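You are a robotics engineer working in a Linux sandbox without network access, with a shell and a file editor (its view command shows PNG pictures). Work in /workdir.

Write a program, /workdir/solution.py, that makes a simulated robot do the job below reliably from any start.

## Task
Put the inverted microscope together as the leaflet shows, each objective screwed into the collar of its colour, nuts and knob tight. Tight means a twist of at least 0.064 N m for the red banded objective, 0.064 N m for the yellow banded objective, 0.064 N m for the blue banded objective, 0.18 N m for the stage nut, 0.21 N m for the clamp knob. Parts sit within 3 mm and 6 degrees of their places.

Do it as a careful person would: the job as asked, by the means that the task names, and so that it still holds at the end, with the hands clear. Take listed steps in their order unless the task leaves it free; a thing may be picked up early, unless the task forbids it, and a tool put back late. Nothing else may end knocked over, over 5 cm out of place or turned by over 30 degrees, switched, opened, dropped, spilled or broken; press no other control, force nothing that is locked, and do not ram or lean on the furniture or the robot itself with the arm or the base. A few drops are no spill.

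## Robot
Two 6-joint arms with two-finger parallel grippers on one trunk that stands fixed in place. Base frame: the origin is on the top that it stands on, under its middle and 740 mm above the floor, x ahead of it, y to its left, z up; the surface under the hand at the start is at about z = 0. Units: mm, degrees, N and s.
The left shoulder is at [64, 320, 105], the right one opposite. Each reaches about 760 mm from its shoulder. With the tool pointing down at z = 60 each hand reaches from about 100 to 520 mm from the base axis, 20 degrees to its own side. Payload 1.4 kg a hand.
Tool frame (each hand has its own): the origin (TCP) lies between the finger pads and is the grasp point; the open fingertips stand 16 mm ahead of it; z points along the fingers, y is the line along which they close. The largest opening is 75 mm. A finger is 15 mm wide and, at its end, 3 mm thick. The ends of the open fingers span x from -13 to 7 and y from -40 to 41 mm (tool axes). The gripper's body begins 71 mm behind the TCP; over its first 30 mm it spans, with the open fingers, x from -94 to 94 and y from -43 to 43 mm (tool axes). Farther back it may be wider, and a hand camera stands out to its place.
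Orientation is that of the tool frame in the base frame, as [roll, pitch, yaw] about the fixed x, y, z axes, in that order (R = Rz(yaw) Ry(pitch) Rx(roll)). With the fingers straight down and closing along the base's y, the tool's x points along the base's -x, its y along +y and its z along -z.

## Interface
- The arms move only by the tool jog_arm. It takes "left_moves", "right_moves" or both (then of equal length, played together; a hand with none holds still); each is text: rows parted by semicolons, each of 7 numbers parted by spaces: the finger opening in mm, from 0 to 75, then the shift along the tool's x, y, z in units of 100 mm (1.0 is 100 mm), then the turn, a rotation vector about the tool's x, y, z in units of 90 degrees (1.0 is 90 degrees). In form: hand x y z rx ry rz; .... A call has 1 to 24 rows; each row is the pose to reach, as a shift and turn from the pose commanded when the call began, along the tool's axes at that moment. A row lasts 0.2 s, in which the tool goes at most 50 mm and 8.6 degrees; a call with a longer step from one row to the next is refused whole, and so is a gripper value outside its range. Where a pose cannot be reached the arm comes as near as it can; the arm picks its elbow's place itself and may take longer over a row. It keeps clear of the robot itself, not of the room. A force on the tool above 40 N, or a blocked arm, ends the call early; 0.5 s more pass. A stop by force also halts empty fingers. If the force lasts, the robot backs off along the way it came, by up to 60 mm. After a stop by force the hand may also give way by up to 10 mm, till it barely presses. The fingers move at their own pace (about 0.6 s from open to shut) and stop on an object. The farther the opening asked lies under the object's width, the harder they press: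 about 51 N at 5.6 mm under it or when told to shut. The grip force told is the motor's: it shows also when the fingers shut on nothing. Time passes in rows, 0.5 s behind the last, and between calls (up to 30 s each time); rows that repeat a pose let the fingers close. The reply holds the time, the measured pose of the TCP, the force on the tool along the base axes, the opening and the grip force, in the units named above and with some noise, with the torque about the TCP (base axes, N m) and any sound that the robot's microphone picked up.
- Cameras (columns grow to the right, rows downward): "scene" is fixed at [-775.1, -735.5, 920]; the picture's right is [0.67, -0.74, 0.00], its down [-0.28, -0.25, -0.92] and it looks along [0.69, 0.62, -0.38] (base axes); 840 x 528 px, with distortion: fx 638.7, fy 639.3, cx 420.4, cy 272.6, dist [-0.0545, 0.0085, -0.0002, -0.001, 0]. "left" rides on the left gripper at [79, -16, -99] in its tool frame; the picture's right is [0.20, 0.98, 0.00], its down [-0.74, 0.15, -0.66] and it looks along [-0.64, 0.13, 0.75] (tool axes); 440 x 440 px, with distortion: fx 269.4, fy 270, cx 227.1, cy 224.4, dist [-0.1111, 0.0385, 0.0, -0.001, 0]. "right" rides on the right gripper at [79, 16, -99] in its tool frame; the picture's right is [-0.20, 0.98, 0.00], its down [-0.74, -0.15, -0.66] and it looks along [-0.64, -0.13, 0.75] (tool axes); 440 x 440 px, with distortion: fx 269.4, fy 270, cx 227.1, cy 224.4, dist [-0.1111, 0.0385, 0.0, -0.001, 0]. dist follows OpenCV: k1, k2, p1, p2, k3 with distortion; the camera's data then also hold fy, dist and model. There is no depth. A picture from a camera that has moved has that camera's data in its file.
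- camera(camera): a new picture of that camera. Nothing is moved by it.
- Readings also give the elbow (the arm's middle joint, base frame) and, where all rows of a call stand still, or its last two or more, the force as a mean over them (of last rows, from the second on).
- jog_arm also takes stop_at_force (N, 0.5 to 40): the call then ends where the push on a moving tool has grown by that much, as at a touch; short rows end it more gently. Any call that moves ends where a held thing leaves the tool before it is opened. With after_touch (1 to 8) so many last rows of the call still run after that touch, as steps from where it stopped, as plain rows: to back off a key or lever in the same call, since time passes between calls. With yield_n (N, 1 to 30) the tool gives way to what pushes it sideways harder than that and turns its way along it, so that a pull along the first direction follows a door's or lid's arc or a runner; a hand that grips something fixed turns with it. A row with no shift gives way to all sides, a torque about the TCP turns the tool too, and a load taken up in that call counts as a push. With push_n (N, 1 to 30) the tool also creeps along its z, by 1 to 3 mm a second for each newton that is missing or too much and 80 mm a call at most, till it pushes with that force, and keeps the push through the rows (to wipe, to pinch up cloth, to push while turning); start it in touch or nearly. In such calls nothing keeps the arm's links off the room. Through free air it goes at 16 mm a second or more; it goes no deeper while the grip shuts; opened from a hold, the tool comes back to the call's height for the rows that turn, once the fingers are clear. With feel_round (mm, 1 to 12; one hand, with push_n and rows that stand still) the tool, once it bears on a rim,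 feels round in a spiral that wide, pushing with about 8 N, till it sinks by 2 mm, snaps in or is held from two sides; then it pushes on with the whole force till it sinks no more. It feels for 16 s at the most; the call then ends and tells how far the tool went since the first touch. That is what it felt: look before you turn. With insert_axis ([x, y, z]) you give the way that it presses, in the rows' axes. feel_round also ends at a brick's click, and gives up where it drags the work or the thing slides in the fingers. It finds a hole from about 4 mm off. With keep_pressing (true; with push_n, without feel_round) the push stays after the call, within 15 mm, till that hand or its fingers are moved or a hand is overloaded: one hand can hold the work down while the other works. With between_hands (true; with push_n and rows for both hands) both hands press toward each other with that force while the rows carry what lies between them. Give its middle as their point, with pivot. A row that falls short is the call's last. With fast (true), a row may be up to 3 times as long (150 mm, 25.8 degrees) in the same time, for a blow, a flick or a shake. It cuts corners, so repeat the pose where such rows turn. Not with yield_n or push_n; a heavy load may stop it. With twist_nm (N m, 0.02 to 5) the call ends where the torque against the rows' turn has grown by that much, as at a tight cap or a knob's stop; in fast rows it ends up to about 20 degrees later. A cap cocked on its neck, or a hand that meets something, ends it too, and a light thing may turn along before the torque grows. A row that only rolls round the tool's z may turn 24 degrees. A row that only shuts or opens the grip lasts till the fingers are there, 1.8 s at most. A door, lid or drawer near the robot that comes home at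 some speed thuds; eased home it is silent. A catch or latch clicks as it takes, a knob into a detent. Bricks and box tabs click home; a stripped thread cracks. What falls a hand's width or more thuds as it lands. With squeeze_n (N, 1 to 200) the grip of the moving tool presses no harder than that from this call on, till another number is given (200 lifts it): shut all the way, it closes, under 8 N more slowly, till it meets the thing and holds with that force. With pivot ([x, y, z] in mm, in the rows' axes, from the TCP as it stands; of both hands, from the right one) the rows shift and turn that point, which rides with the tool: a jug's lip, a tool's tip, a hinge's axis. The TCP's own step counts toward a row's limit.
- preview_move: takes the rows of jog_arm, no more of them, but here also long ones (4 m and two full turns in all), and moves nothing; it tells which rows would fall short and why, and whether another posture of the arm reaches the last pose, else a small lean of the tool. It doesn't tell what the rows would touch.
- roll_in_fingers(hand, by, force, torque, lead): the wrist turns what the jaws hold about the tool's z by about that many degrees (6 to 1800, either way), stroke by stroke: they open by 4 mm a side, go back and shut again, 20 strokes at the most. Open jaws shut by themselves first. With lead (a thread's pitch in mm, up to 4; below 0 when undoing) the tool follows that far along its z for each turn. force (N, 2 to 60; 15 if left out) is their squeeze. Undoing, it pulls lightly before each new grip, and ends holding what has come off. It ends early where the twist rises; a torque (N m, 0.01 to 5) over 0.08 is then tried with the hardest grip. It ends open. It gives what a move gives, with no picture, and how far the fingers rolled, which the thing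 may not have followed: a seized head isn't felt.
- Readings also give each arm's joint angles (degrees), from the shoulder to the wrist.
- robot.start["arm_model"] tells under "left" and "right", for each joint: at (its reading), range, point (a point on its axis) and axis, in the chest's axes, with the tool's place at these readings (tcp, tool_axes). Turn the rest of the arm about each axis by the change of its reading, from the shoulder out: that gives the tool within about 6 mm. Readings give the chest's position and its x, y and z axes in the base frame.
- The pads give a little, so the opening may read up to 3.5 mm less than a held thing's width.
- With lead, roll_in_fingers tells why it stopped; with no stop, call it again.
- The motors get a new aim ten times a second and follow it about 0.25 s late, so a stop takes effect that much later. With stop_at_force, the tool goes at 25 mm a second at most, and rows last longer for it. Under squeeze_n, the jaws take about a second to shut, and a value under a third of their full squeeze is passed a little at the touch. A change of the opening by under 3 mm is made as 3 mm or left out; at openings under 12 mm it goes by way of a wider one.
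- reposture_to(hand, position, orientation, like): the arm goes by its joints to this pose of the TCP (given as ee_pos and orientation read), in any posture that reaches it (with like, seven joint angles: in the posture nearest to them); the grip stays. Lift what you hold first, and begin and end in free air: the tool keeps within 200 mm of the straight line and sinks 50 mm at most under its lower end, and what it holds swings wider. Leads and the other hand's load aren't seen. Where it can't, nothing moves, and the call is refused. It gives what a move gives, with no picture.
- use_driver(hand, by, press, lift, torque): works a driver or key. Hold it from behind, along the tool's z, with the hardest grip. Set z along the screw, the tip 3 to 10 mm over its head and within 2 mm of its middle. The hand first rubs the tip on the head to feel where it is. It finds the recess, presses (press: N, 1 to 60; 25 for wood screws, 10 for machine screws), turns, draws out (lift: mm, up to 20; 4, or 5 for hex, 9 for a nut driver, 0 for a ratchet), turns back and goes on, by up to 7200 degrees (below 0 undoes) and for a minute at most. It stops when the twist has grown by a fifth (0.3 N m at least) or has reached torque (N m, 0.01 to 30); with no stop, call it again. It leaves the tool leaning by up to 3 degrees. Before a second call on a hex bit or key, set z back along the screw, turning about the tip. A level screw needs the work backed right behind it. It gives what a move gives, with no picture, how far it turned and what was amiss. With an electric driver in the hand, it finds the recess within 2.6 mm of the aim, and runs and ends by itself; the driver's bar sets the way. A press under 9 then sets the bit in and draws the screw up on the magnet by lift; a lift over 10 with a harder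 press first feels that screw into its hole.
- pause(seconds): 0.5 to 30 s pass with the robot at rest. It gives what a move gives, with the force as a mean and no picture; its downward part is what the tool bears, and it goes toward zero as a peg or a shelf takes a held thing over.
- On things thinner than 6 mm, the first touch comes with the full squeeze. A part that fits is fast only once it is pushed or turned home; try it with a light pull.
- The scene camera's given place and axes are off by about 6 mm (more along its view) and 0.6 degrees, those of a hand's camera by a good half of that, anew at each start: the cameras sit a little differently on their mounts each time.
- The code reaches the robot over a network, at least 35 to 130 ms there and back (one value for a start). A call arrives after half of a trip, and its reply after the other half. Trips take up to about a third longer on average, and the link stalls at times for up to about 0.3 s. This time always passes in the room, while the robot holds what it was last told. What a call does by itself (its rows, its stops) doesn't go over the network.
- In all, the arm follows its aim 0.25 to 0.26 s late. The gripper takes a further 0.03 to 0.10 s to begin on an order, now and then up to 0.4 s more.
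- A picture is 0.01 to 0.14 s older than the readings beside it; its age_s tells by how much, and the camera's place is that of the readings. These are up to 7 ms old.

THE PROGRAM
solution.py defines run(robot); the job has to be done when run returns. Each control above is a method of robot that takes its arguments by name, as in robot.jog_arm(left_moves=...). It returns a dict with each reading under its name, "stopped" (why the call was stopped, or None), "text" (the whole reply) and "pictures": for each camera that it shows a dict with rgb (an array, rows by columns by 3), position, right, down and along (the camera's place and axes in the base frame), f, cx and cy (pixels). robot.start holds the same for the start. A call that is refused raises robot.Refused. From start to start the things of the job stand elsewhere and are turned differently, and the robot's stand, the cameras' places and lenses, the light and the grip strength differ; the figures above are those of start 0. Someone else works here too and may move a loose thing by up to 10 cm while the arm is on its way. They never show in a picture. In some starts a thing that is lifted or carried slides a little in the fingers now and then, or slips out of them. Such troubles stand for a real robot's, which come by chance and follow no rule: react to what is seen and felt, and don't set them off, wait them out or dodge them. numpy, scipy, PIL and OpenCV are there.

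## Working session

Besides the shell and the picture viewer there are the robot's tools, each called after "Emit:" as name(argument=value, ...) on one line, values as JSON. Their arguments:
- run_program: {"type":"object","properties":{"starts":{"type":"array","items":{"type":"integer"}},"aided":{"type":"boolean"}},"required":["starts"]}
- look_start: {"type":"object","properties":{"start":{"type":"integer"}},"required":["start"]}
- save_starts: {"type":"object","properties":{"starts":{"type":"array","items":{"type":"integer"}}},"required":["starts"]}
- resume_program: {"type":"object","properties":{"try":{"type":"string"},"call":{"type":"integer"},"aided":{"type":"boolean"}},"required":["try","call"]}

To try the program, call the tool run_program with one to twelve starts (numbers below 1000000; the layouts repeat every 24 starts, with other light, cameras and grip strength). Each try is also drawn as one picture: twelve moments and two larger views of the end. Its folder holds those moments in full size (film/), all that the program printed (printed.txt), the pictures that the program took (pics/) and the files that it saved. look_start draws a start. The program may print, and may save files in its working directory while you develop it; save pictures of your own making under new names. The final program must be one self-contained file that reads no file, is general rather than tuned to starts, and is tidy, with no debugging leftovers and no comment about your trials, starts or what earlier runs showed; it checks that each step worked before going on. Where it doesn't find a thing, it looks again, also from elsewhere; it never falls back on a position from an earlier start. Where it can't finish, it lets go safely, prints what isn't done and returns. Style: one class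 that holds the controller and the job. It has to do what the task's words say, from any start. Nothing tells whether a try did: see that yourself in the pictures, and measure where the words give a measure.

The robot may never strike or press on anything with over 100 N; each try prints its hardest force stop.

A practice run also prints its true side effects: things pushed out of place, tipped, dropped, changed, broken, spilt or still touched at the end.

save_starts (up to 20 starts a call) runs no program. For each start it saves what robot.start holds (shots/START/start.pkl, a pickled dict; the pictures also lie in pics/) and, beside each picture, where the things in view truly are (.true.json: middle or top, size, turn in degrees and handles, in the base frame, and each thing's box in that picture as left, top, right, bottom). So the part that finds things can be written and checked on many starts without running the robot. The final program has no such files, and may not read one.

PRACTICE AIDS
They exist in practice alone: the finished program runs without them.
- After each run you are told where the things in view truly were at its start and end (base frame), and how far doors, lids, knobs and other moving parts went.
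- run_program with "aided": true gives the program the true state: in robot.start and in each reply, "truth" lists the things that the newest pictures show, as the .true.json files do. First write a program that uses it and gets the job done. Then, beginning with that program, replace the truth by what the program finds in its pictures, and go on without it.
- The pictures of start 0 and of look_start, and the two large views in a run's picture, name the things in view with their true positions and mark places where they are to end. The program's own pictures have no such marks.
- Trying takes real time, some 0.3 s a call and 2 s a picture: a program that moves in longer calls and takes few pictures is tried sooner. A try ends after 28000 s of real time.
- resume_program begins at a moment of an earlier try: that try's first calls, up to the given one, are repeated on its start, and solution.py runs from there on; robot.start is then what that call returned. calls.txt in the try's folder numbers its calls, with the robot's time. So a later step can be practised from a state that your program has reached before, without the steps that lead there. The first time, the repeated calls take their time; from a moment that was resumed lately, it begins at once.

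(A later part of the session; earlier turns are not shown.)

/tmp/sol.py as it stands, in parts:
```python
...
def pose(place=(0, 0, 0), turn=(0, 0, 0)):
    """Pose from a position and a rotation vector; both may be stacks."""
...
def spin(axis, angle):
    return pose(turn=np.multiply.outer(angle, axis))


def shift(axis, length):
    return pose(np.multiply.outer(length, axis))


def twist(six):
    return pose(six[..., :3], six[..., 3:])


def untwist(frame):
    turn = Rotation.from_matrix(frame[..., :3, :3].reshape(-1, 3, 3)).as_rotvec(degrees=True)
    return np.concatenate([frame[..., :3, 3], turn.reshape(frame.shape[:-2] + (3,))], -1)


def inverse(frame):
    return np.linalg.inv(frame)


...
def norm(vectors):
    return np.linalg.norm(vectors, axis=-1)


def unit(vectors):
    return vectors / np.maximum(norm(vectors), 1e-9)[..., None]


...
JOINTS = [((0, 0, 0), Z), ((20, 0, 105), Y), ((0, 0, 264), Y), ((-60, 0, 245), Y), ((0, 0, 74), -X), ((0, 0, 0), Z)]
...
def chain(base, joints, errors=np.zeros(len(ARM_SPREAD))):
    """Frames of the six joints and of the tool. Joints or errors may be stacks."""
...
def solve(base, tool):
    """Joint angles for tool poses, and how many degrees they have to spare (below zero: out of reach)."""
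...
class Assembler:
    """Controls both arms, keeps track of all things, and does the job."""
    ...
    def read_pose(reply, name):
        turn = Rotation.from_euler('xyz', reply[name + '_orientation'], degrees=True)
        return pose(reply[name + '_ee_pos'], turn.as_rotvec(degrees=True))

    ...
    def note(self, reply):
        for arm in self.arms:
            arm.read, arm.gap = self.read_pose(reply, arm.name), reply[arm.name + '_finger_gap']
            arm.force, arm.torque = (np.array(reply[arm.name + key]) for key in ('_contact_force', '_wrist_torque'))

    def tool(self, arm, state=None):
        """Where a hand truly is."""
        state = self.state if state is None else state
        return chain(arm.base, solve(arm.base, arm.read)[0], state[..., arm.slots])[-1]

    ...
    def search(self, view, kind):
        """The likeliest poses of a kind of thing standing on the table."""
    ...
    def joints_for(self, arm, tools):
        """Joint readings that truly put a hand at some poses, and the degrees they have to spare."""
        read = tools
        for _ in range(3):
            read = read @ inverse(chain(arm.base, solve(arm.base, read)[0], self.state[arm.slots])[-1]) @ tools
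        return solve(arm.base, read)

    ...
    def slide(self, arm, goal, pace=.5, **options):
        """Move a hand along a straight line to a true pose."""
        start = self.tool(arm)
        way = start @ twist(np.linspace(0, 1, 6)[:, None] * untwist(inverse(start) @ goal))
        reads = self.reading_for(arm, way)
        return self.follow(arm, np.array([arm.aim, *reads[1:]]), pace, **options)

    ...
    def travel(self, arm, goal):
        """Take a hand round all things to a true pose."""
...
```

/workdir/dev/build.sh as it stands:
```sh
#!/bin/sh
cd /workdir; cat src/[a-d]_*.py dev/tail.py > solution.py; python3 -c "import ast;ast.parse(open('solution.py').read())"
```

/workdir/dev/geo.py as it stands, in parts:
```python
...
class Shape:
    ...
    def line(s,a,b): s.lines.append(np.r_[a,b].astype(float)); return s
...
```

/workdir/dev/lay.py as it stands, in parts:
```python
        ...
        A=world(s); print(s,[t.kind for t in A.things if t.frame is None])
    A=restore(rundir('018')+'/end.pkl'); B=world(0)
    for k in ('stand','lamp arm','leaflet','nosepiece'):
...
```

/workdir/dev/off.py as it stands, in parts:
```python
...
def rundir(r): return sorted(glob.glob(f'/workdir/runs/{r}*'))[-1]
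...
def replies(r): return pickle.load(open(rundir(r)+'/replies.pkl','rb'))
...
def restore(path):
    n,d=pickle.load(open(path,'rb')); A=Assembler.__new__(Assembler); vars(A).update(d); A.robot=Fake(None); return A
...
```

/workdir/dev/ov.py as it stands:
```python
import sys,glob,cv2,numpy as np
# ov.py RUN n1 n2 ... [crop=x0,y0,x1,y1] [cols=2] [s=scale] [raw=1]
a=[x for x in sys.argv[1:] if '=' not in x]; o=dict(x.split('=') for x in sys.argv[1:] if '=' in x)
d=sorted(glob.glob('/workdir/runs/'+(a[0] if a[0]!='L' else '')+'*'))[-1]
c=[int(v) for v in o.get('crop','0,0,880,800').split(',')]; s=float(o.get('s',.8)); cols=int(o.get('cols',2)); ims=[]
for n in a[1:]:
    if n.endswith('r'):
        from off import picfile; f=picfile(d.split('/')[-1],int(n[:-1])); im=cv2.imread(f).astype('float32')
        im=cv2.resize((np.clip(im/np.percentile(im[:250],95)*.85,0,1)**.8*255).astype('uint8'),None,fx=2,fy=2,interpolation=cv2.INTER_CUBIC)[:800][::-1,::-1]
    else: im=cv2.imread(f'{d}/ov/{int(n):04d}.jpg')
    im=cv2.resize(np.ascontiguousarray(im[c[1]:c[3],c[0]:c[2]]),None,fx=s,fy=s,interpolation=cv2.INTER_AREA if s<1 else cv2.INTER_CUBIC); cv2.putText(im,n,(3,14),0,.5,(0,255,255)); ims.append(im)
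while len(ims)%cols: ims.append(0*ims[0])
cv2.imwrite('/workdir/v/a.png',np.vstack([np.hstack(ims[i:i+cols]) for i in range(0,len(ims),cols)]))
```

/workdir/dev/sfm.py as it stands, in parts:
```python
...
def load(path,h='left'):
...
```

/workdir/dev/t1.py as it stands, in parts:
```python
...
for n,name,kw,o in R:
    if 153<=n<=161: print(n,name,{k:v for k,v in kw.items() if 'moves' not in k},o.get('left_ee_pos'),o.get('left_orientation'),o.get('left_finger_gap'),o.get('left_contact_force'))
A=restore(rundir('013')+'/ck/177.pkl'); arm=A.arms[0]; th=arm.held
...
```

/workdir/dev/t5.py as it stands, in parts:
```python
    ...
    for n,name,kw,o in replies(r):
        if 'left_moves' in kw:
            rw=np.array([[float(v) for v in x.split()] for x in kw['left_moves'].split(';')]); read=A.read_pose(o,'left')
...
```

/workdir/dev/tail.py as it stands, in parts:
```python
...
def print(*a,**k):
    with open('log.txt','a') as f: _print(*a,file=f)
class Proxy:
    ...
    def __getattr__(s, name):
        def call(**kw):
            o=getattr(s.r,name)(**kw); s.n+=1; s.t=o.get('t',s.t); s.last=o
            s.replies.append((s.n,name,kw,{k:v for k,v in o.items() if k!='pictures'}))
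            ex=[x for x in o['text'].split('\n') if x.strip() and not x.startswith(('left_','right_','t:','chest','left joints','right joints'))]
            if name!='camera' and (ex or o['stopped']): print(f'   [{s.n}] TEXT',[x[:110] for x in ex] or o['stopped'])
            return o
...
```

```bash
cd /workdir/dev && python3 - <<'E'
from off import *
R={x[0]:x for x in replies('026_start7')}
for n in range(503,514):
    _,name,kw,o=R[n]
    rows=kw.get('left_moves','').split(';')
    print(n,name,{k:v for k,v in kw.items() if 'moves' not in k},len(rows),rows[-1])
    if name!='camera':
        print('    ',o['left_ee_pos'],o['left_orientation'],o['left_contact_force'],o['left_wrist_torque'],o.get('left_joint angles'))
        print('    ',[x for x in o['text'].split('\n') if x.strip() and not x.startswith(('left_','right_','t:','chest','left joints','right joints'))])
E
grep -n "arm.aim = arm.read\|arm.aim, .* = arm.read" ../src/*
```

```text
503 camera {'camera': 'left'} 1 
504 jog_arm {'stop_at_force': 15} 5 0.00000 0.08019 0.01897 0.11167 -0.00085 -0.00293 0.01100
     [255.6, 167.2, 271.8] [-176.9, 51.6, -169.7] [0.4, -1.2, 0.6] [-0.04, 0.02, 0.04] [56.9, -23.4, 0.0, 97.1, 76.7, 134.5, 53.4]
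     []
505 camera {'camera': 'left'} 1 
506 jog_arm {} 2 0.00000 -0.00749 -0.00603 0.00676 0.00925 -0.00528 0.00127
     [257.3, 167.6, 272.7] [-176.3, 52.4, -169.9] [-1.9, -1.3, -0.1] [-0.09, 0.04, 0.07] [56.6, -24.4, 0.0, 98.0, 74.9, 134.5, 51.8]
     []
507 jog_arm {} 7 0.00000 0.05125 0.00205 0.03949 -0.00003 0.00002 0.00003
     [258.0, 167.2, 266.5] [-176.5, 52.4, -170.2] [-0.5, -1.7, -0.4] [-0.05, -0.03, 0.03] [56.5, -24.9, 0.0, 100.0, 73.4, 134.4, 51.4]
     []
508 jog_arm {'stop_at_force': 10} 6 0.00000 0.26343 0.01072 0.20279 -0.00017 0.00012 0.00018
     [259.2, 168.0, 253.1] [-176.1, 52.9, -170.3] [-0.4, 0.3, -2.0] [-0.07, -0.01, 0.02] [56.2, -27.0, 0.0, 104.9, 69.4, 134.3, 50.3]
     ["stopped in row 3 (left hand): the force on the tool changed by as much as was asked; the commanded pose now lies on the row's line, as far along as the tool got"]
509 camera {'camera': 'left'} 1 
510 jog_arm {'stop_at_force': 18} 6 0.00000 0.20534 -0.00524 0.12549 -0.00611 0.00840 -0.00393
     [260.9, 167.7, 250.2] [-175.4, 54.3, -168.8] [-3.3, 1.4, 2.6] [-0.05, 0.12, 0.06] [56.9, -27.5, 0.0, 106.5, 68.0, 136.1, 51.4]
     ["stopped in row 3 (left hand): the force on the tool changed by as much as was asked; the commanded pose now lies on the row's line, as far along as the tool got"]
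511 camera {'camera': 'left'} 1 
512 jog_arm {'stop_at_force': 28} 6 0.00000 0.24227 0.00336 0.14287 -0.00313 0.00417 0.00410
     [263.5, 167.9, 247.6] [-172.2, 56.8, -165.7] [-7.1, -0.7, 11.2] [0.07, 0.25, 0.09] [57.7, -29.6, 0.0, 109.9, 64.4, 138.3, 51.6]
     ["stopped in row 4 (left hand): the force on the tool changed by as much as was asked; the commanded pose now lies on the row's line, as far along as the tool got"]
513 camera {'camera': 'left'} 1 
../src/c_move.py:26:                arm.aim = arm.read
../src/c_move.py:142:        arm.aim, arm.way_out = arm.read, None
../src/d_job.py:86:                arm.aim = arm.read
../src/d_job.py:133:        arm.aim = arm.read
../src/d_job.py:172:        arm.aim, arm.way_out = arm.read, self.seat_of(step)[:3, 2]
../src/d_job.py:270:                arm.aim, height = arm.read, self.miss(thing, step)[2]
../src/d_job.py:330:            arm.aim = arm.read
```

```bash
cd /workdir/dev && cat > t16.py <<'E'
from off import *
def data(r):
    A=restore(rundir(r)+'/end.pkl'); arm=A.arms[0]; cmd=None; out=[]
    for n,name,kw,o in replies(r):
        if name!='jog_arm' or 'left_moves' not in kw: continue
        read=Assembler.read_pose(o,'left')
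        if 'now the measured one' in o['text']: cmd=read; k=0; continue
        if o['stopped'] or 'short' in o['text']: cmd=None
        if cmd is None: continue
        row=np.array(kw['left_moves'].split(';')[-1].split(),float)[1:]*np.repeat([100,90],3); cmd=cmd@twist(row); k+=1
        q=solve(arm.base,read)[0]; qc=solve(arm.base,cmd)[0]; fr=chain(arm.base,q)
        F,T=np.array(o['left_contact_force']),np.array(o['left_wrist_torque'])
        ax=[f[:3,:3]@j[1] for f,j in zip(fr,JOINTS)]
        tau=np.array([a@(T+np.cross((read[:3,3]-f[:3,3])/1000,F)) for a,f in zip(ax,fr)])
        out.append(np.r_[qc-q,tau,k])
    return np.array(out)
D=np.vstack([data(f'026_start{s}') for s in (1,8,7,2)]); print(len(D))
for j in range(6):
    x,y=np.radians(D[:,j]),-D[:,6+j]; b=np.polyfit(x,y,1); b2=np.polyfit(y,x,1)
    print(j,'K',round(b[0],1),round(1/b2[0],1),'off',round(b[1],2),'corr',round(np.corrcoef(x,y)[0,1],2),'lag deg sd',round(D[:,j].std(),2),np.percentile(D[:,j],[2,25,50,75,98]),'tau',np.percentile(y,[2,25,50,75,98]))
E
python3 t16.py
```

```text
955
0 K -1.8 -1206.7 off -0.02 corr -0.04 lag deg sd 0.3 [-0.91 -0.25 -0.08  0.06  0.45] tau [-0.53 -0.15 -0.03  0.12  0.49]
1 K 6.1 1057.8 off 0.04 corr 0.08 lag deg sd 0.39 [-0.9  -0.18  0.03  0.23  0.85] tau [-0.98 -0.26  0.02  0.25  1.58]
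2 K 13.5 605.6 off 0.04 corr 0.15 lag deg sd 0.55 [-1.5  -0.27 -0.04  0.18  1.09] tau [-1.37 -0.65 -0.01  0.58  2.08]
3 K -8.1 -486.5 off -0.06 corr -0.13 lag deg sd 0.44 [-1.09 -0.29 -0.02  0.21  0.81] tau [-0.94 -0.47 -0.02  0.32  0.84]
4 K 1.9 156.6 off -0.0 corr 0.11 lag deg sd 0.39 [-1.16 -0.29 -0.03  0.16  0.57] tau [-0.25 -0.08 -0.01  0.07  0.26]
5 K 6.9 12.0 off -0.04 corr 0.76 lag deg sd 0.7 [-0.3   0.14  0.45  0.82  2.96] tau [-0.15 -0.04  0.01  0.06  0.36]
```

```bash
cd /workdir/dev && cat >> t16.py <<'E'
print('differences')
ok=np.diff(D[:,12])==1; E=np.diff(D,axis=0)[ok]
for name,S in (('k<4',D[D[:,12]<4]),('diff',E)):
  print(name,len(S))
  for j in range(6):
    x,y=np.radians(S[:,j]),-S[:,6+j]; b=np.polyfit(x,y,1); b2=np.polyfit(y,x,1)
    print(j,'K',round(b[0],1),round(1/b2[0],1),'corr',round(np.corrcoef(x,y)[0,1],2),'sd',round(S[:,j].std(),2),round(y.std(),2))
im=np.full((440,1320,3),255,'uint8')
for j in range(6):
    for x,y in zip(E[:,j],-E[:,6+j]): cv2.circle(im,(int(110+220*j+x*50),int(220-y*[100,60,60,100,300,300][j])),1,(0,0,0),-1)
    cv2.line(im,(220*j,0),(220*j,440),(255,0,0))
cv2.imwrite('/workdir/v/a.png',im)
E
python3 t16.py | tail -15
```

```text
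differences
k<4 69
0 K -5.8 -1410.3 corr -0.06 sd 0.2 0.32
1 K 26.9 446.1 corr 0.25 sd 0.19 0.36
2 K 6.2 5663.2 corr 0.03 sd 0.19 0.63
3 K -9.7 -548.4 corr -0.13 sd 0.35 0.44
4 K -1.1 -203.4 corr -0.07 sd 0.5 0.13
5 K 7.0 10.5 corr 0.82 sd 0.79 0.12
diff 932
0 K -8.9 -653.4 corr -0.12 sd 0.22 0.3
1 K 23.8 967.7 corr 0.16 sd 0.27 0.72
2 K 29.4 915.5 corr 0.18 sd 0.39 1.12
3 K -7.6 -1036.6 corr -0.09 sd 0.39 0.61
4 K -1.2 -528.1 corr -0.05 sd 0.34 0.15
5 K 7.8 17.8 corr 0.66 sd 0.66 0.13
```

View /workdir/v/a.png

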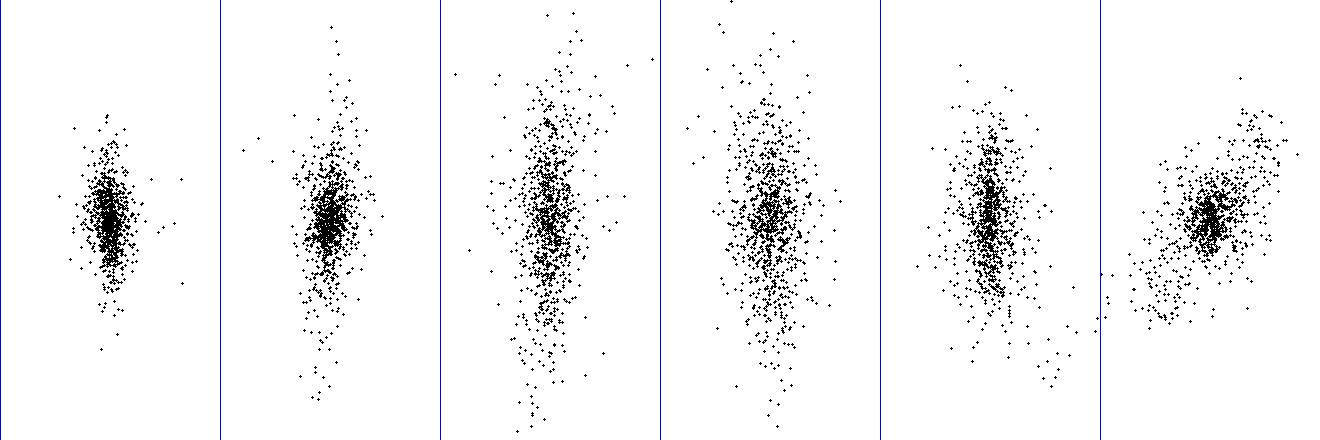

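```bash
cd /workdir/dev && cat > t17.py <<'E'
from off import *
def data(r):
    A=restore(rundir(r)+'/end.pkl'); arm=A.arms[0]; out=[]; prev=None
    for n,name,kw,o in replies(r):
        if name!='jog_arm' or 'left_moves' not in kw: continue
        read=Assembler.read_pose(o,'left'); q=solve(arm.base,read)[0]; fr=chain(arm.base,q)
        F,T=np.array(o['left_contact_force']),np.array(o['left_wrist_torque'])
        tau=np.array([(f[:3,:3]@j[1])@(T+np.cross((read[:3,3]-f[:3,3])/1000,F)) for f,j in zip(fr,JOINTS)])
        if prev is not None and kw.get('stop_at_force') in (10,18,28) and norm(F-prev[2])>7:
            row=np.array(kw['left_moves'].split(';')[-1].split(),float)[1:]*np.repeat([100,90],3)
            q1=solve(arm.base,prev[0]@twist(row))[0]; q0=solve(arm.base,prev[0])[0]
            out.append((r,n,q-q1,tau-prev[1],q1-q0,bool(o['stopped']),F))
        prev=read,tau,F
    return out
D=sum([data(f'026_start{s}') for s in range(1,9)],[]); print(len(D), sum(d[5] for d in D))
for sel in (False,True):
    M=[];y=[]
    for r,n,dq,tau,d,st,F in D:
        if st!=sel: continue
        P=np.eye(6)-(np.outer(unit(d),unit(d)) if st else 0); M.append(P@np.diag(tau)); y.append(P@dq)
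    M=np.vstack(M); y=np.concatenate(y); c=np.linalg.lstsq(M,y,rcond=None)[0]; print(sel,len(y)//6,'deg/Nm',c,'K',57.3/c,'rms',y.std(),(y-M@c).std())
for d in [d for d in D if not d[5]][:14]: print(d[0][4:],d[1],d[2].round(1),d[3].round(1),d[6])
E
python3 t17.py
```

```text
42 16
False 26 deg/Nm [0.13 0.11 0.13 0.08 0.53 0.06] K [436.22 505.56 437.3  707.37 107.17 998.23] rms 0.33537916582573885 0.2597422515921787
True 16 deg/Nm [ 0.41  0.47 -0.85  1.13  3.07  3.96] K [138.74 122.04 -67.1   50.64  18.68  14.49] rms 1.004753195028857 0.8542712927027967
start1 425 [-0.1 -0.4 -1.1  1.2  0.2 -0.2] [-0.2 -5.1 -5.3 -0.3  0.3 -0. ] [-2.  -2.2 22.6]
start1 449 [ 0.  -0.1 -0.4  0.2 -0.1  0.1] [-0.2 -1.7 -1.3  0.4 -0.1  0. ] [-1.  -0.7  7.5]
start1 516 [-0.1 -0.9  0.  -0.5  0.   0.3] [-0.9 -3.5 -2.2  0.5  0.1  0.1] [-8.3 -2.2 13.1]
start1 726 [ 0.1 -0.3  0.1 -0.3  0.2  0.1] [ 0.9 -2.  -1.9 -0.1  0.1  0. ] [-1.1  3.5  8.3]
start1 755 [ 0.5 -0.5 -0.2 -0.5 -0.2  0.4] [ 1.  -2.9 -4.2 -0.8  0.1 -0. ] [-2.6  3.  13.2]
start2 48 [ 0.  -0.1 -0.3  0.3 -0.1  0.1] [ 0.2 -2.1 -2.3 -0.2  0.2 -0. ] [1.9 0.  7.8]
start2 252 [-0.  -0.3 -0.1  0.2  0.2 -0.3] [-0.3 -1.9 -1.9 -0.  -0.   0. ] [2.3 0.  8. ]
start2 407 [-0.1 -0.2 -0.1  0.1 -0.   0.1] [-0.3 -1.6 -2.2 -0.4 -0.   0. ] [ 2.2 -0.8  8.4]
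start3 62 [-0.1  0.1 -0.2  0.3 -0.   0. ] [ 0.3 -1.7 -1.9  0.   0.1  0. ] [1.2 0.5 7.2]
start3 240 [ 0.1 -0.2 -0.3  0.3 -0.1  0. ] [ 0.4 -1.4 -1.8  0.  -0.   0. ] [3.3 2.3 4.5]
start3 428 [-0.1 -0.1 -0.4  0.3  0.   0.2] [ 0.2 -1.6 -2.2 -0.1  0.2  0.1] [0.5 0.1 8.4]
start3 451 [ 0.1 -0.2 -0.1  0.1 -0.1  0.1] [-0.3 -1.6 -2.1 -0.1 -0.1 -0. ] [ 0.  -1.2  9.1]
start5 48 [-0.  -0.1 -0.2  0.3 -0.  -0. ] [ 0.2 -1.7 -2.6 -0.6  0.1 -0. ] [3.  0.4 8.3]
start5 256 [ 0.1 -0.4 -0.1  0.  -0.   0. ] [ 0.1 -2.3 -2.2 -0.1 -0.2 -0. ] [0.8 0.4 9.6]
```

```bash
cd /workdir && python3 dev/ov.py 026_start7 505 509 513 505r 509r 513r cols=3 s=.95 crop=200,220,680,700
```

```text
(no output)
```

View /workdir/v/a.png

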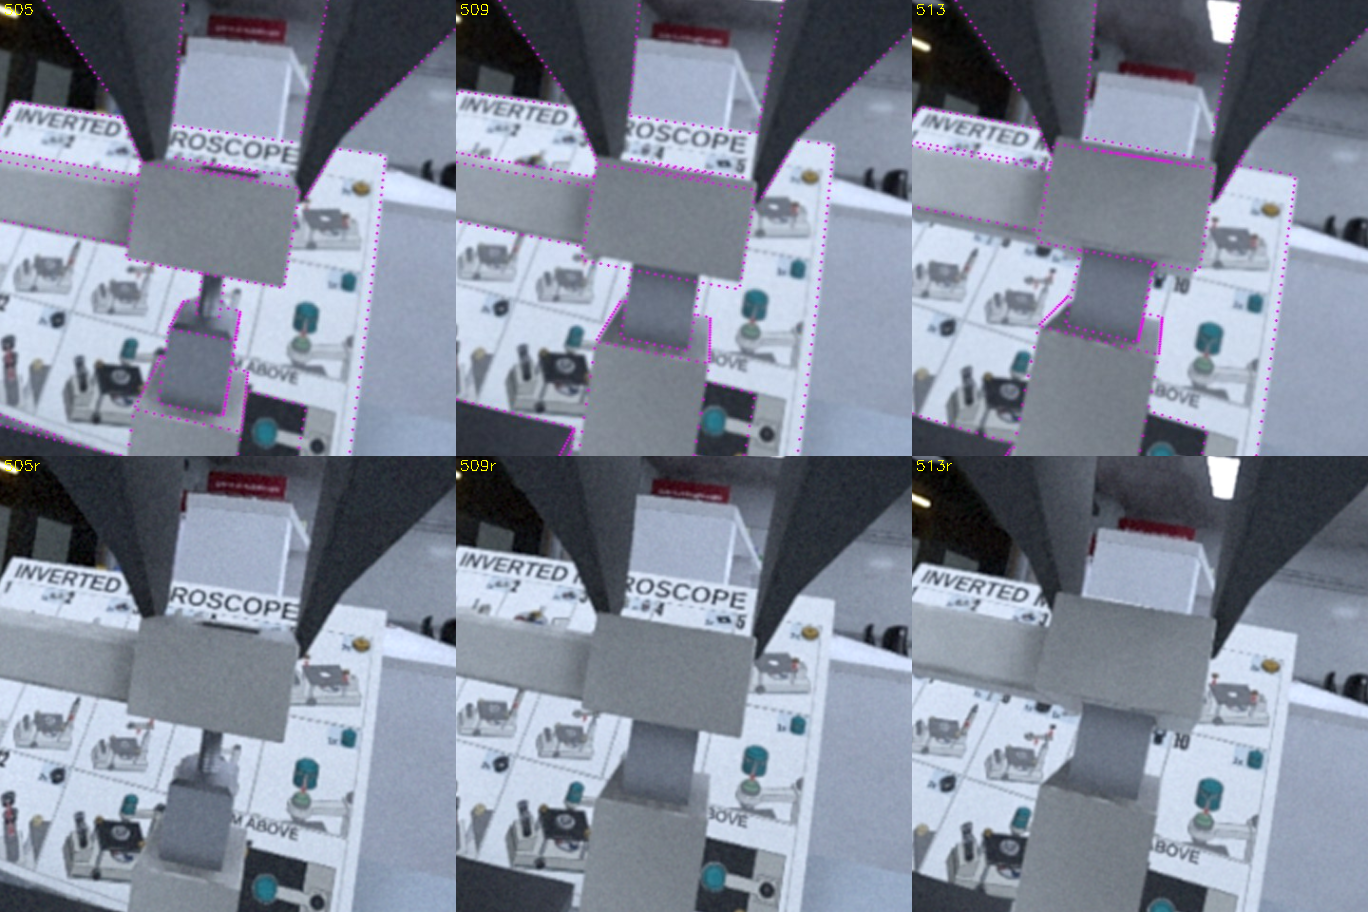

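```bash
cd /workdir/dev && cat > e5.py <<'E'
arm=A.arms[0]; rng=np.random.default_rng(1)
def P(p,e): return pose(p,Rotation.from_euler('xyz',e,degrees=True).as_rotvec(degrees=True))
poses=[P([257,167,272],[-176.3,52.4,-169.9]), pose((300,230,220))@spin(Z,20)@spin(Y,135), pose((300,290,190))@spin(Z,30)@spin(Y,173), pose((330,420,220))@spin(Z,5)@spin(Y,150)]
res=[]
for k,G0 in enumerate(poses):
    A.travel(arm,shift(Z,25)@G0)
    for trial in range(4):
        for v in range(5):
            G=pose(rng.normal(size=3)*[6,6,0])@G0
            at=lambda h: shift(Z,h)@G
            def err():
                d=A.tool(arm)@inverse(G); return np.r_[(A.tool(arm)-G)[:3,3],untwist(d)[3:]]
            A.slide(arm,pose(rng.normal(size=3)*[12,12,0])@at(30),1,hold=0); A.slide(arm,at(16),1); arm.aim=arm.read
            def part(f): arm.aim=arm.aim@twist(f*untwist(inverse(arm.aim)@arm.read))
            if v<3:
                A.slide(arm,at(3),stop_at_force=15); A.note(A.robot.pause(seconds=.5)); e1=err(); part([1,.5,0][v])
                A.slide(arm,at(2),hold=0); A.slide(arm,at(-1),.06,hold=1)
            else:
                A.slide(arm,at(7),stop_at_force=15); A.note(A.robot.pause(seconds=.5)); part(.5)
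                A.slide(arm,at(2.5),.06,hold=1); e1=err(); part([1,.6][v-3])
                A.slide(arm,at(-1),.06,hold=1)
            res.append(np.r_[k,v,e1,err()])
pickle.dump(np.array(res),open('res.pkl','wb'))
E
echo "/workdir/runs/026_start7/ck/36.pkl /workdir/dev/e5.py" > resume.txt; ./build.sh
```

```text
(no output)
```

Emit:
resume_program(try="026_start7", call=36)

```text
start 7: the program ran to its end; ended at 418 s after 242 calls; force stops 0; side effects: none; picture: runs/027_start7/film.png
truly, at the start (base frame, mm): microscope stand middle [252.0, 293.0, 66.0], turned -83.0 degrees; stage plate middle [229.0, 3.0, 5.0], turned -90.0 degrees; culture dish middle [291.0, -140.0, 7.0], turned -119.0 degrees; lamp pillar middle [385.0, -33.0, 91.0], turned -81.0 degrees; lamp arm middle [470.0, -64.0, 11.0], turned -99.0 degrees; condenser middle [422.0, 436.0, 24.0], turned -73.0 degrees; light filter middle [160.0, -150.0, 7.0], turned -78.0 degrees; lamp housing middle [482.0, 572.0, 25.0], turned -97.0 degrees; eyepiece middle [260.0, 627.0, 27.0], turned -89.0 degrees; eyecup middle [319.0, 645.0, 10.0], turned -74.0 degrees; eyepiece middle [556.0, 631.0, 27.0], turned -98.0 degrees; eyecup middle [317.0, 713.0, 10.0], turned -75.0 degrees; red banded objective middle [144.0, 502.0, 17.0], turned -92.0 degrees; yellow banded objective middle [141.0, 566.0, 20.0], turned -58.0 degrees; blue banded objective middle [130.0, 628.0, 23.0], turned -110.0 degrees; stage nut middle [441.0, 186.0, 7.0], turned -77.0 degrees
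truly, at the end (base frame, mm): microscope stand middle [252.0, 293.0, 66.0], turned -83.0 degrees; stage plate middle [229.0, 3.0, 5.0], turned -90.0 degrees; culture dish middle [291.0, -140.0, 7.0], turned -119.0 degrees; lamp pillar middle [385.0, -33.0, 91.0], turned -81.0 degrees; lamp arm middle [470.0, -64.0, 11.0], turned -99.0 degrees; condenser middle [422.0, 436.0, 24.0], turned -73.0 degrees; light filter middle [160.0, -150.0, 7.0], turned -78.0 degrees; lamp housing middle [482.0, 572.0, 25.0], turned -97.0 degrees; eyecup middle [319.0, 645.0, 10.0], turned -74.0 degrees; eyepiece middle [556.0, 631.0, 27.0], turned -98.0 degrees; red banded objective middle [144.0, 502.0, 17.0], turned -92.0 degrees; yellow banded objective middle [141.0, 566.0, 20.0], turned -58.0 degrees; blue banded objective middle [130.0, 628.0, 23.0], turned -110.0 degrees; stage nut middle [441.0, 186.0, 7.0], turned -77.0 degrees; stage nut middle [400.0, 107.0, 7.0], turned -75.0 degrees; clamp knob middle [211.0, 682.0, 8.0], turned -114.0 degrees
olution.py", line 1162, in travel
    raise RuntimeError('a pose is out of reach')
RuntimeError: a pose is out of reach

real time 241 cpu 2
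```

```bash
cd /workdir/dev && python3 - <<'E'
from off import *
A=restore('/workdir/runs/026_start7/ck/36.pkl'); arm=A.arms[0]
for p in [pose((300,230,220))@spin(Z,20)@spin(Y,135), pose((300,230,220))@spin(Z,-40)@spin(Y,135), pose((300,290,160))@spin(Z,30)@spin(Y,166), pose((330,420,200))@spin(Z,25)@spin(Y,150)]:
    print(A.joints_for(arm,shift(Z,np.array([0,30]))@p))
E
```

```text
(array([[-30.92, -23.72, 107.28,  62.34,  34.46, -42.77],
       [-30.8 , -21.2 ,  98.49,  68.56,  34.39, -42.66]]), array([23.66, 17.44]))
(array([[ -4.07, -28.17, 110.99,  56.14, -23.61,  25.74],
       [ -4.  , -25.54, 102.3 ,  62.21, -23.66,  25.79]]), array([29.86, 23.79]))
(array([[ -1.73,  -8.37, 103.14,  71.34,   8.46, -32.29],
       [ -1.68,  -6.99,  95.01,  78.09,   8.44, -32.25]]), array([14.66,  7.91]))
(array([[ 23.62, -10.03,  98.65,  59.5 ,   2.08,  -2.32],
       [ 23.63,  -7.95,  89.77,  66.3 ,   2.07,  -2.32]]), array([26.5, 19.7]))
```

```bash
cd /workdir/dev && sed -i 's/^poses=.*/poses=[P([257,167,272],[-176.3,52.4,-169.9]), pose((300,230,220))@spin(Z,20)@spin(Y,135), pose((300,290,160))@spin(Z,30)@spin(Y,166), pose((330,420,200))@spin(Z,25)@spin(Y,150)]/; s/^pickle.dump(np.array(res)/    pickle.dump(np.array(res)/' e5.py && ./build.sh
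```

```text
(no output)
```

Emit:
resume_program(try="026_start7", call=36)

```text
start 7: the program ran to its end; ended at 743 s after 484 calls; force stops 0; side effects: none; picture: runs/028_start7/film.png
truly, at the start (base frame, mm): microscope stand middle [252.0, 293.0, 66.0], turned -83.0 degrees; stage plate middle [229.0, 3.0, 5.0], turned -90.0 degrees; culture dish middle [291.0, -140.0, 7.0], turned -119.0 degrees; lamp pillar middle [385.0, -33.0, 91.0], turned -81.0 degrees; lamp arm middle [470.0, -64.0, 11.0], turned -99.0 degrees; condenser middle [422.0, 436.0, 24.0], turned -73.0 degrees; light filter middle [160.0, -150.0, 7.0], turned -78.0 degrees; lamp housing middle [482.0, 572.0, 25.0], turned -97.0 degrees; eyepiece middle [260.0, 627.0, 27.0], turned -89.0 degrees; eyecup middle [319.0, 645.0, 10.0], turned -74.0 degrees; eyepiece middle [556.0, 631.0, 27.0], turned -98.0 degrees; eyecup middle [317.0, 713.0, 10.0], turned -75.0 degrees; red banded objective middle [144.0, 502.0, 17.0], turned -92.0 degrees; yellow banded objective middle [141.0, 566.0, 20.0], turned -58.0 degrees; blue banded objective middle [130.0, 628.0, 23.0], turned -110.0 degrees; stage nut middle [441.0, 186.0, 7.0], turned -77.0 degrees
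truly, at the end (base frame, mm): microscope stand middle [252.0, 293.0, 66.0], turned -83.0 degrees; stage plate middle [229.0, 3.0, 5.0], turned -90.0 degrees; culture dish middle [291.0, -140.0, 7.0], turned -119.0 degrees; lamp pillar middle [385.0, -33.0, 91.0], turned -81.0 degrees; lamp arm middle [470.0, -64.0, 11.0], turned -99.0 degrees; condenser middle [422.0, 436.0, 24.0], turned -73.0 degrees; light filter middle [160.0, -150.0, 7.0], turned -78.0 degrees; lamp housing middle [482.0, 572.0, 25.0], turned -97.0 degrees; eyepiece middle [556.0, 631.0, 27.0], turned -98.0 degrees; red banded objective middle [144.0, 502.0, 17.0], turned -92.0 degrees; yellow banded objective middle [141.0, 566.0, 20.0], turned -58.0 degrees; blue banded objective middle [130.0, 628.0, 23.0], turned -110.0 degrees; stage nut middle [441.0, 186.0, 7.0], turned -77.0 degrees; stage nut middle [400.0, 107.0, 7.0], turned -75.0 degrees; clamp knob middle [211.0, 682.0, 8.0], turned -114.0 degrees; tube cap middle [272.0, -679.0, 227.0], turned -22.0 degrees
real time 468 cpu 3
```

```bash
cd /workdir && python3 - <<'E'
import pickle,numpy as np
np.set_printoptions(precision=2,suppress=True,linewidth=180)
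R=pickle.load(open('runs/028_start7/res.pkl','rb'))
rms=lambda x:np.sqrt((x**2).mean(0))
for v in range(5):
    S=R[R[:,1]==v]; print(v,'before',rms(S[:,2:8]),'after',rms(S[:,8:]),'lat',rms(np.hypot(S[:,8],S[:,9])).round(2),np.hypot(S[:,8],S[:,9]).max().round(2))
for k in range(4):
    for v in (0,2,3):
        S=R[(R[:,0]==k)&(R[:,1]==v)]; print(k,v,'mean before',S[:,2:8].mean(0),'after',S[:,8:].mean(0),'sd',S[:,8:].std(0))
E
```

```text
0 before [1.04 0.78 2.55 0.26 0.21 0.25] after [0.56 0.69 1.02 0.15 0.17 0.2 ] lat 0.89 1.9
1 before [0.64 0.62 3.16 0.17 0.18 0.24] after [0.61 0.82 1.08 0.12 0.17 0.19] lat 1.03 2.2
2 before [0.97 1.06 2.63 0.18 0.2  0.18] after [1.05 1.24 1.41 0.19 0.27 0.22] lat 1.63 3.33
3 before [0.71 0.71 3.   0.13 0.14 0.24] after [0.56 0.41 1.21 0.07 0.12 0.14] lat 0.69 1.21
4 before [0.64 0.47 2.74 0.11 0.19 0.16] after [0.57 0.65 1.23 0.08 0.16 0.23] lat 0.86 1.91
0 0 mean before [-0.47  0.25  1.68  0.37  0.16 -0.23] after [ 0.07 -0.18 -0.47  0.07 -0.    0.06] sd [0.74 0.4  0.55 0.08 0.1  0.15]
0 2 mean before [-0.61  0.25  2.42  0.22  0.2   0.09] after [-1.11  0.39 -0.91  0.19  0.19  0.05] sd [0.36 1.61 0.37 0.2  0.04 0.34]
0 3 mean before [ 0.06 -0.71  2.64  0.1   0.04 -0.16] after [ 0.32  0.24 -1.19  0.   -0.01  0.  ] sd [0.55 0.51 0.36 0.04 0.15 0.12]
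1 0 mean before [-0.9   0.88  2.34  0.02  0.27  0.09] after [ 0.05 -0.67 -1.13  0.1   0.11 -0.12] sd [0.29 0.74 0.64 0.08 0.21 0.22]
1 2 mean before [-1.06  0.47  2.82  0.22  0.14 -0.  ] after [-0.68  0.32 -1.35  0.21  0.17 -0.  ] sd [0.89 1.1  0.89 0.11 0.25 0.08]
1 3 mean before [0.04 0.27 2.88 0.07 0.04 0.08] after [ 0.07  0.13 -1.15  0.03 -0.    0.08] sd [0.52 0.14 0.31 0.08 0.15 0.08]
2 0 mean before [0.11 0.16 2.69 0.   0.04 0.12] after [-0.06  0.03 -1.    0.08  0.09 -0.03] sd [0.3  0.19 0.69 0.22 0.17 0.16]
2 2 mean before [ 0.62  0.55  2.69 -0.09  0.04 -0.08] after [ 0.24  0.79 -1.14 -0.1   0.13 -0.12] sd [0.87 1.15 0.92 0.03 0.26 0.09]
2 3 mean before [ 0.37 -0.4   2.99  0.03  0.06 -0.16] after [ 0.19  0.13 -1.03  0.02  0.03 -0.02] sd [0.65 0.35 0.12 0.05 0.08 0.11]
3 0 mean before [-0.3  -0.02  3.05 -0.16  0.15  0.08] after [ 0.19 -0.43 -0.64 -0.07  0.06 -0.14] sd [0.68 0.71 0.24 0.06 0.11 0.14]
3 2 mean before [-0.55  0.34  2.18 -0.05  0.14  0.19] after [-0.68  0.29 -1.28 -0.04  0.17  0.2 ] sd [0.74 0.32 0.76 0.02 0.21 0.07]
3 3 mean before [-0.01 -0.46  3.23 -0.11  0.05  0.01] after [ 0.17  0.03 -1.13 -0.01 -0.02 -0.05] sd [0.29 0.42 0.72 0.09 0.09 0.19]
```

```bash
cd /workdir && cat > dev/ins.py <<'E'
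import sys,re,glob,collections
T=collections.defaultdict(list)
for d in sorted(glob.glob(f'/workdir/runs/{sys.argv[1]}*')):
    cur=None
    for l in open(d+'/log.txt'):
        m=re.search(r'CK (.*) brought',l)
        v=lambda:[[float(x) for x in g.split()] for g in re.findall(r'\[([-\d. e+]+)\]',l.split(']',1)[1])]
        if m: cur=[d.split('start')[1]+':']; T[re.sub(r' \d','',m[1])].append(cur)
        elif cur is None: pass
        elif ' pecked ' in l: cur.append(f'k{v()[1][2]:.0f}')
        elif ' seen ' in l and '  seen' not in l: cur.append(f'P{v()[0][2]:.0f}')
        elif ' eased ' in l: cur.append(f'E{v()[0][2]:.0f}')
        elif ' inspected ' in l: cur.append(f'={v()[0][2]:.1f}/{l.split()[-1][1:]}' if v() else '=?')
        elif ' plan ' in l: cur=None
for k,c in T.items():
    if len(sys.argv)<3 or re.search(sys.argv[2],k): print(k,'|',' '.join(''.join(x[:14])+('..' if len(x)>14 else '') for x in c))
E
python3 dev/ins.py 026
```

```text
nosepiece | 1:k7P-1=-1.3/.66 2:k5P-1=-0.5/.72 3:k6P-1=-0.9/.7 4:k5P-1=-0.7/.68 5:k6P-1=-0.5/.74 6:k6P-1=-0.5/.72 7:k6P-1=-0.4/.71 8:k5P-1=-0.7/.75
red objective | 1:k3P3=2.9/.62=1.5/.61 2:k2P3=2.6/.7=2.6/.62 3:k3P3=2.9/.68=2.1/.56 4:k2P3=2.6/.67=2.2/.62 5:k3P3=2.9/.69=1.1/.65 6:k3P3=2.8/.67=1.2/.61 7:k2P2=2.8/.61=2.5/.63 8:k2P2=2.7/.72=2.5/.56
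yellow objective | 1:k2P2=2.8/.68=0.1/.46 2:k2P2=3.0/.67=0.8/.67 3:k2P3=2.8/.62=0.6/.62 4:k3P3=3.1/.68=0.5/.61 5:k3P3=2.8/.65=0.7/.67 6:k2P2=2.9/.67=0.3/.57 7:k3P3=3.0/.67=0.9/.67 8:k3P2=2.9/.7=0.7/.62
blue objective | 1:k2P2=2.8/.73=0.9/.65 2:k3P3=3.5/.77=1.1/.7 3:k3P3=3.5/.73=1.1/.58 4:k2P3=3.1/.7=1.6/.61 5:k4k3P3=3.4/.76=1.1/.61 6:k3P3=3.1/.79=0.7/.7 7:k3P3=3.1/.74=1.4/.64 8:k3P3=2.9/.69=0.9/.69
stage plate | 1:k16P-1=-0.9/.66 2:k19P-1=-0.8/.65 3:k17P-1=-0.8/.61 4:k20k20k21k18P-1=-1.1/.67 5:k21k18P-1=-0.6/.65 6:k18P-0=-0.5/.66 7:k18P-1=-0.7/.62 8:k21k18P-0=-0.5/.63
stage nut | 1:k5P5=5.9/.66=-0.5/.66 1:k8P6=6.0/.63=-0.2/.6 2:k11k10k7P5=5.8/.7=-0.1/.62 2:k11k8P5=6.0/.69=-0.1/.62 3:k6P6=5.8/.61=0.1/.61 3:k7P6=5.8/.71=0.0/.67 4:k11k11k10k7P5=5.9/.71=-0.2/.62 4:k8P6=5.9/.69=0.1/.69 5:k7P6=6.3/.67=-0.0/.59 5:k8P7=6.0/.63=0.0/.67 6:k8P6=6.4/.72=0.2/.67 6:k8P6=6.0/.62=0.4/.68 7:k9P6=6.0/.68=-0.2/.63 7:k8P6=6.0/.63=0.1/.69 8:k9P6=6.1/.62=-0.1/.67 8:k8P6=6.0/.63=-0.0/.72
dish ring | 1:k3P2P2P2=0.4/.69 2:k5P0=0.8/.72 3:k3P0=0.6/.68 4:k3P1=0.5/.7 5:k3P0=-0.0/.77 6:k3P1=0.5/.73 7:k3P1=0.6/.74 8:k2P2P2P2=0.6/.73
culture dish | 1:k1P-0=0.2/.65 2:k1P-1=0.4/.66 3:k1P-0=-0.2/.65 4:k1P0=0.3/.69 5:k1P0=0.5/.7 6:k1P-1=0.2/.67 7:k1P-1=0.1/.64 8:k2P-2=-0.3/.67
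lamp pillar | 1:k47P0=-0.7/.64 2:k47P38P38P38k49k48k48k49k49k48P46P46P44.. 7:k47P45P33P30k48k48P20P7P-1=-0.3/.72 8:k46P31P-0=0.3/.6
lamp arm | 1:=0.0/.7 1:k30P10P6P-1=-0.9/.6 7:k32P18P19P18k30P19P20P20k32P20P20P19k32.. 8:k30P14P10P2=-0.5/.49
clamp knob | 1:k8P4=4.5/.79=-1.0/.69 8:k8P5=4.6/.81=-1.0/.52
condenser | 1:k32P2P2=0.6/.72 8:k32P0=0.3/.76
light filter | 1:k5k3P-5=0.7/.4=0.5/.7 8:k3P0=0.4/.66
lamp housing | 1:k8P0=0.7/.68 8:k8P1=0.3/.75
eyepiece | 1:k19P0=0.2/.65 1:k22k20P2P0=0.1/.66 8:k17P5P1=0.2/.61 8:k18P1=0.2/.67
eyecup | 1:k7P3P0=-0.7/.85 1:k8P-0=-0.8/.87 8:k8k6P-0=-0.6/.89 8:k8k7P7P1=-0.7/.88
```

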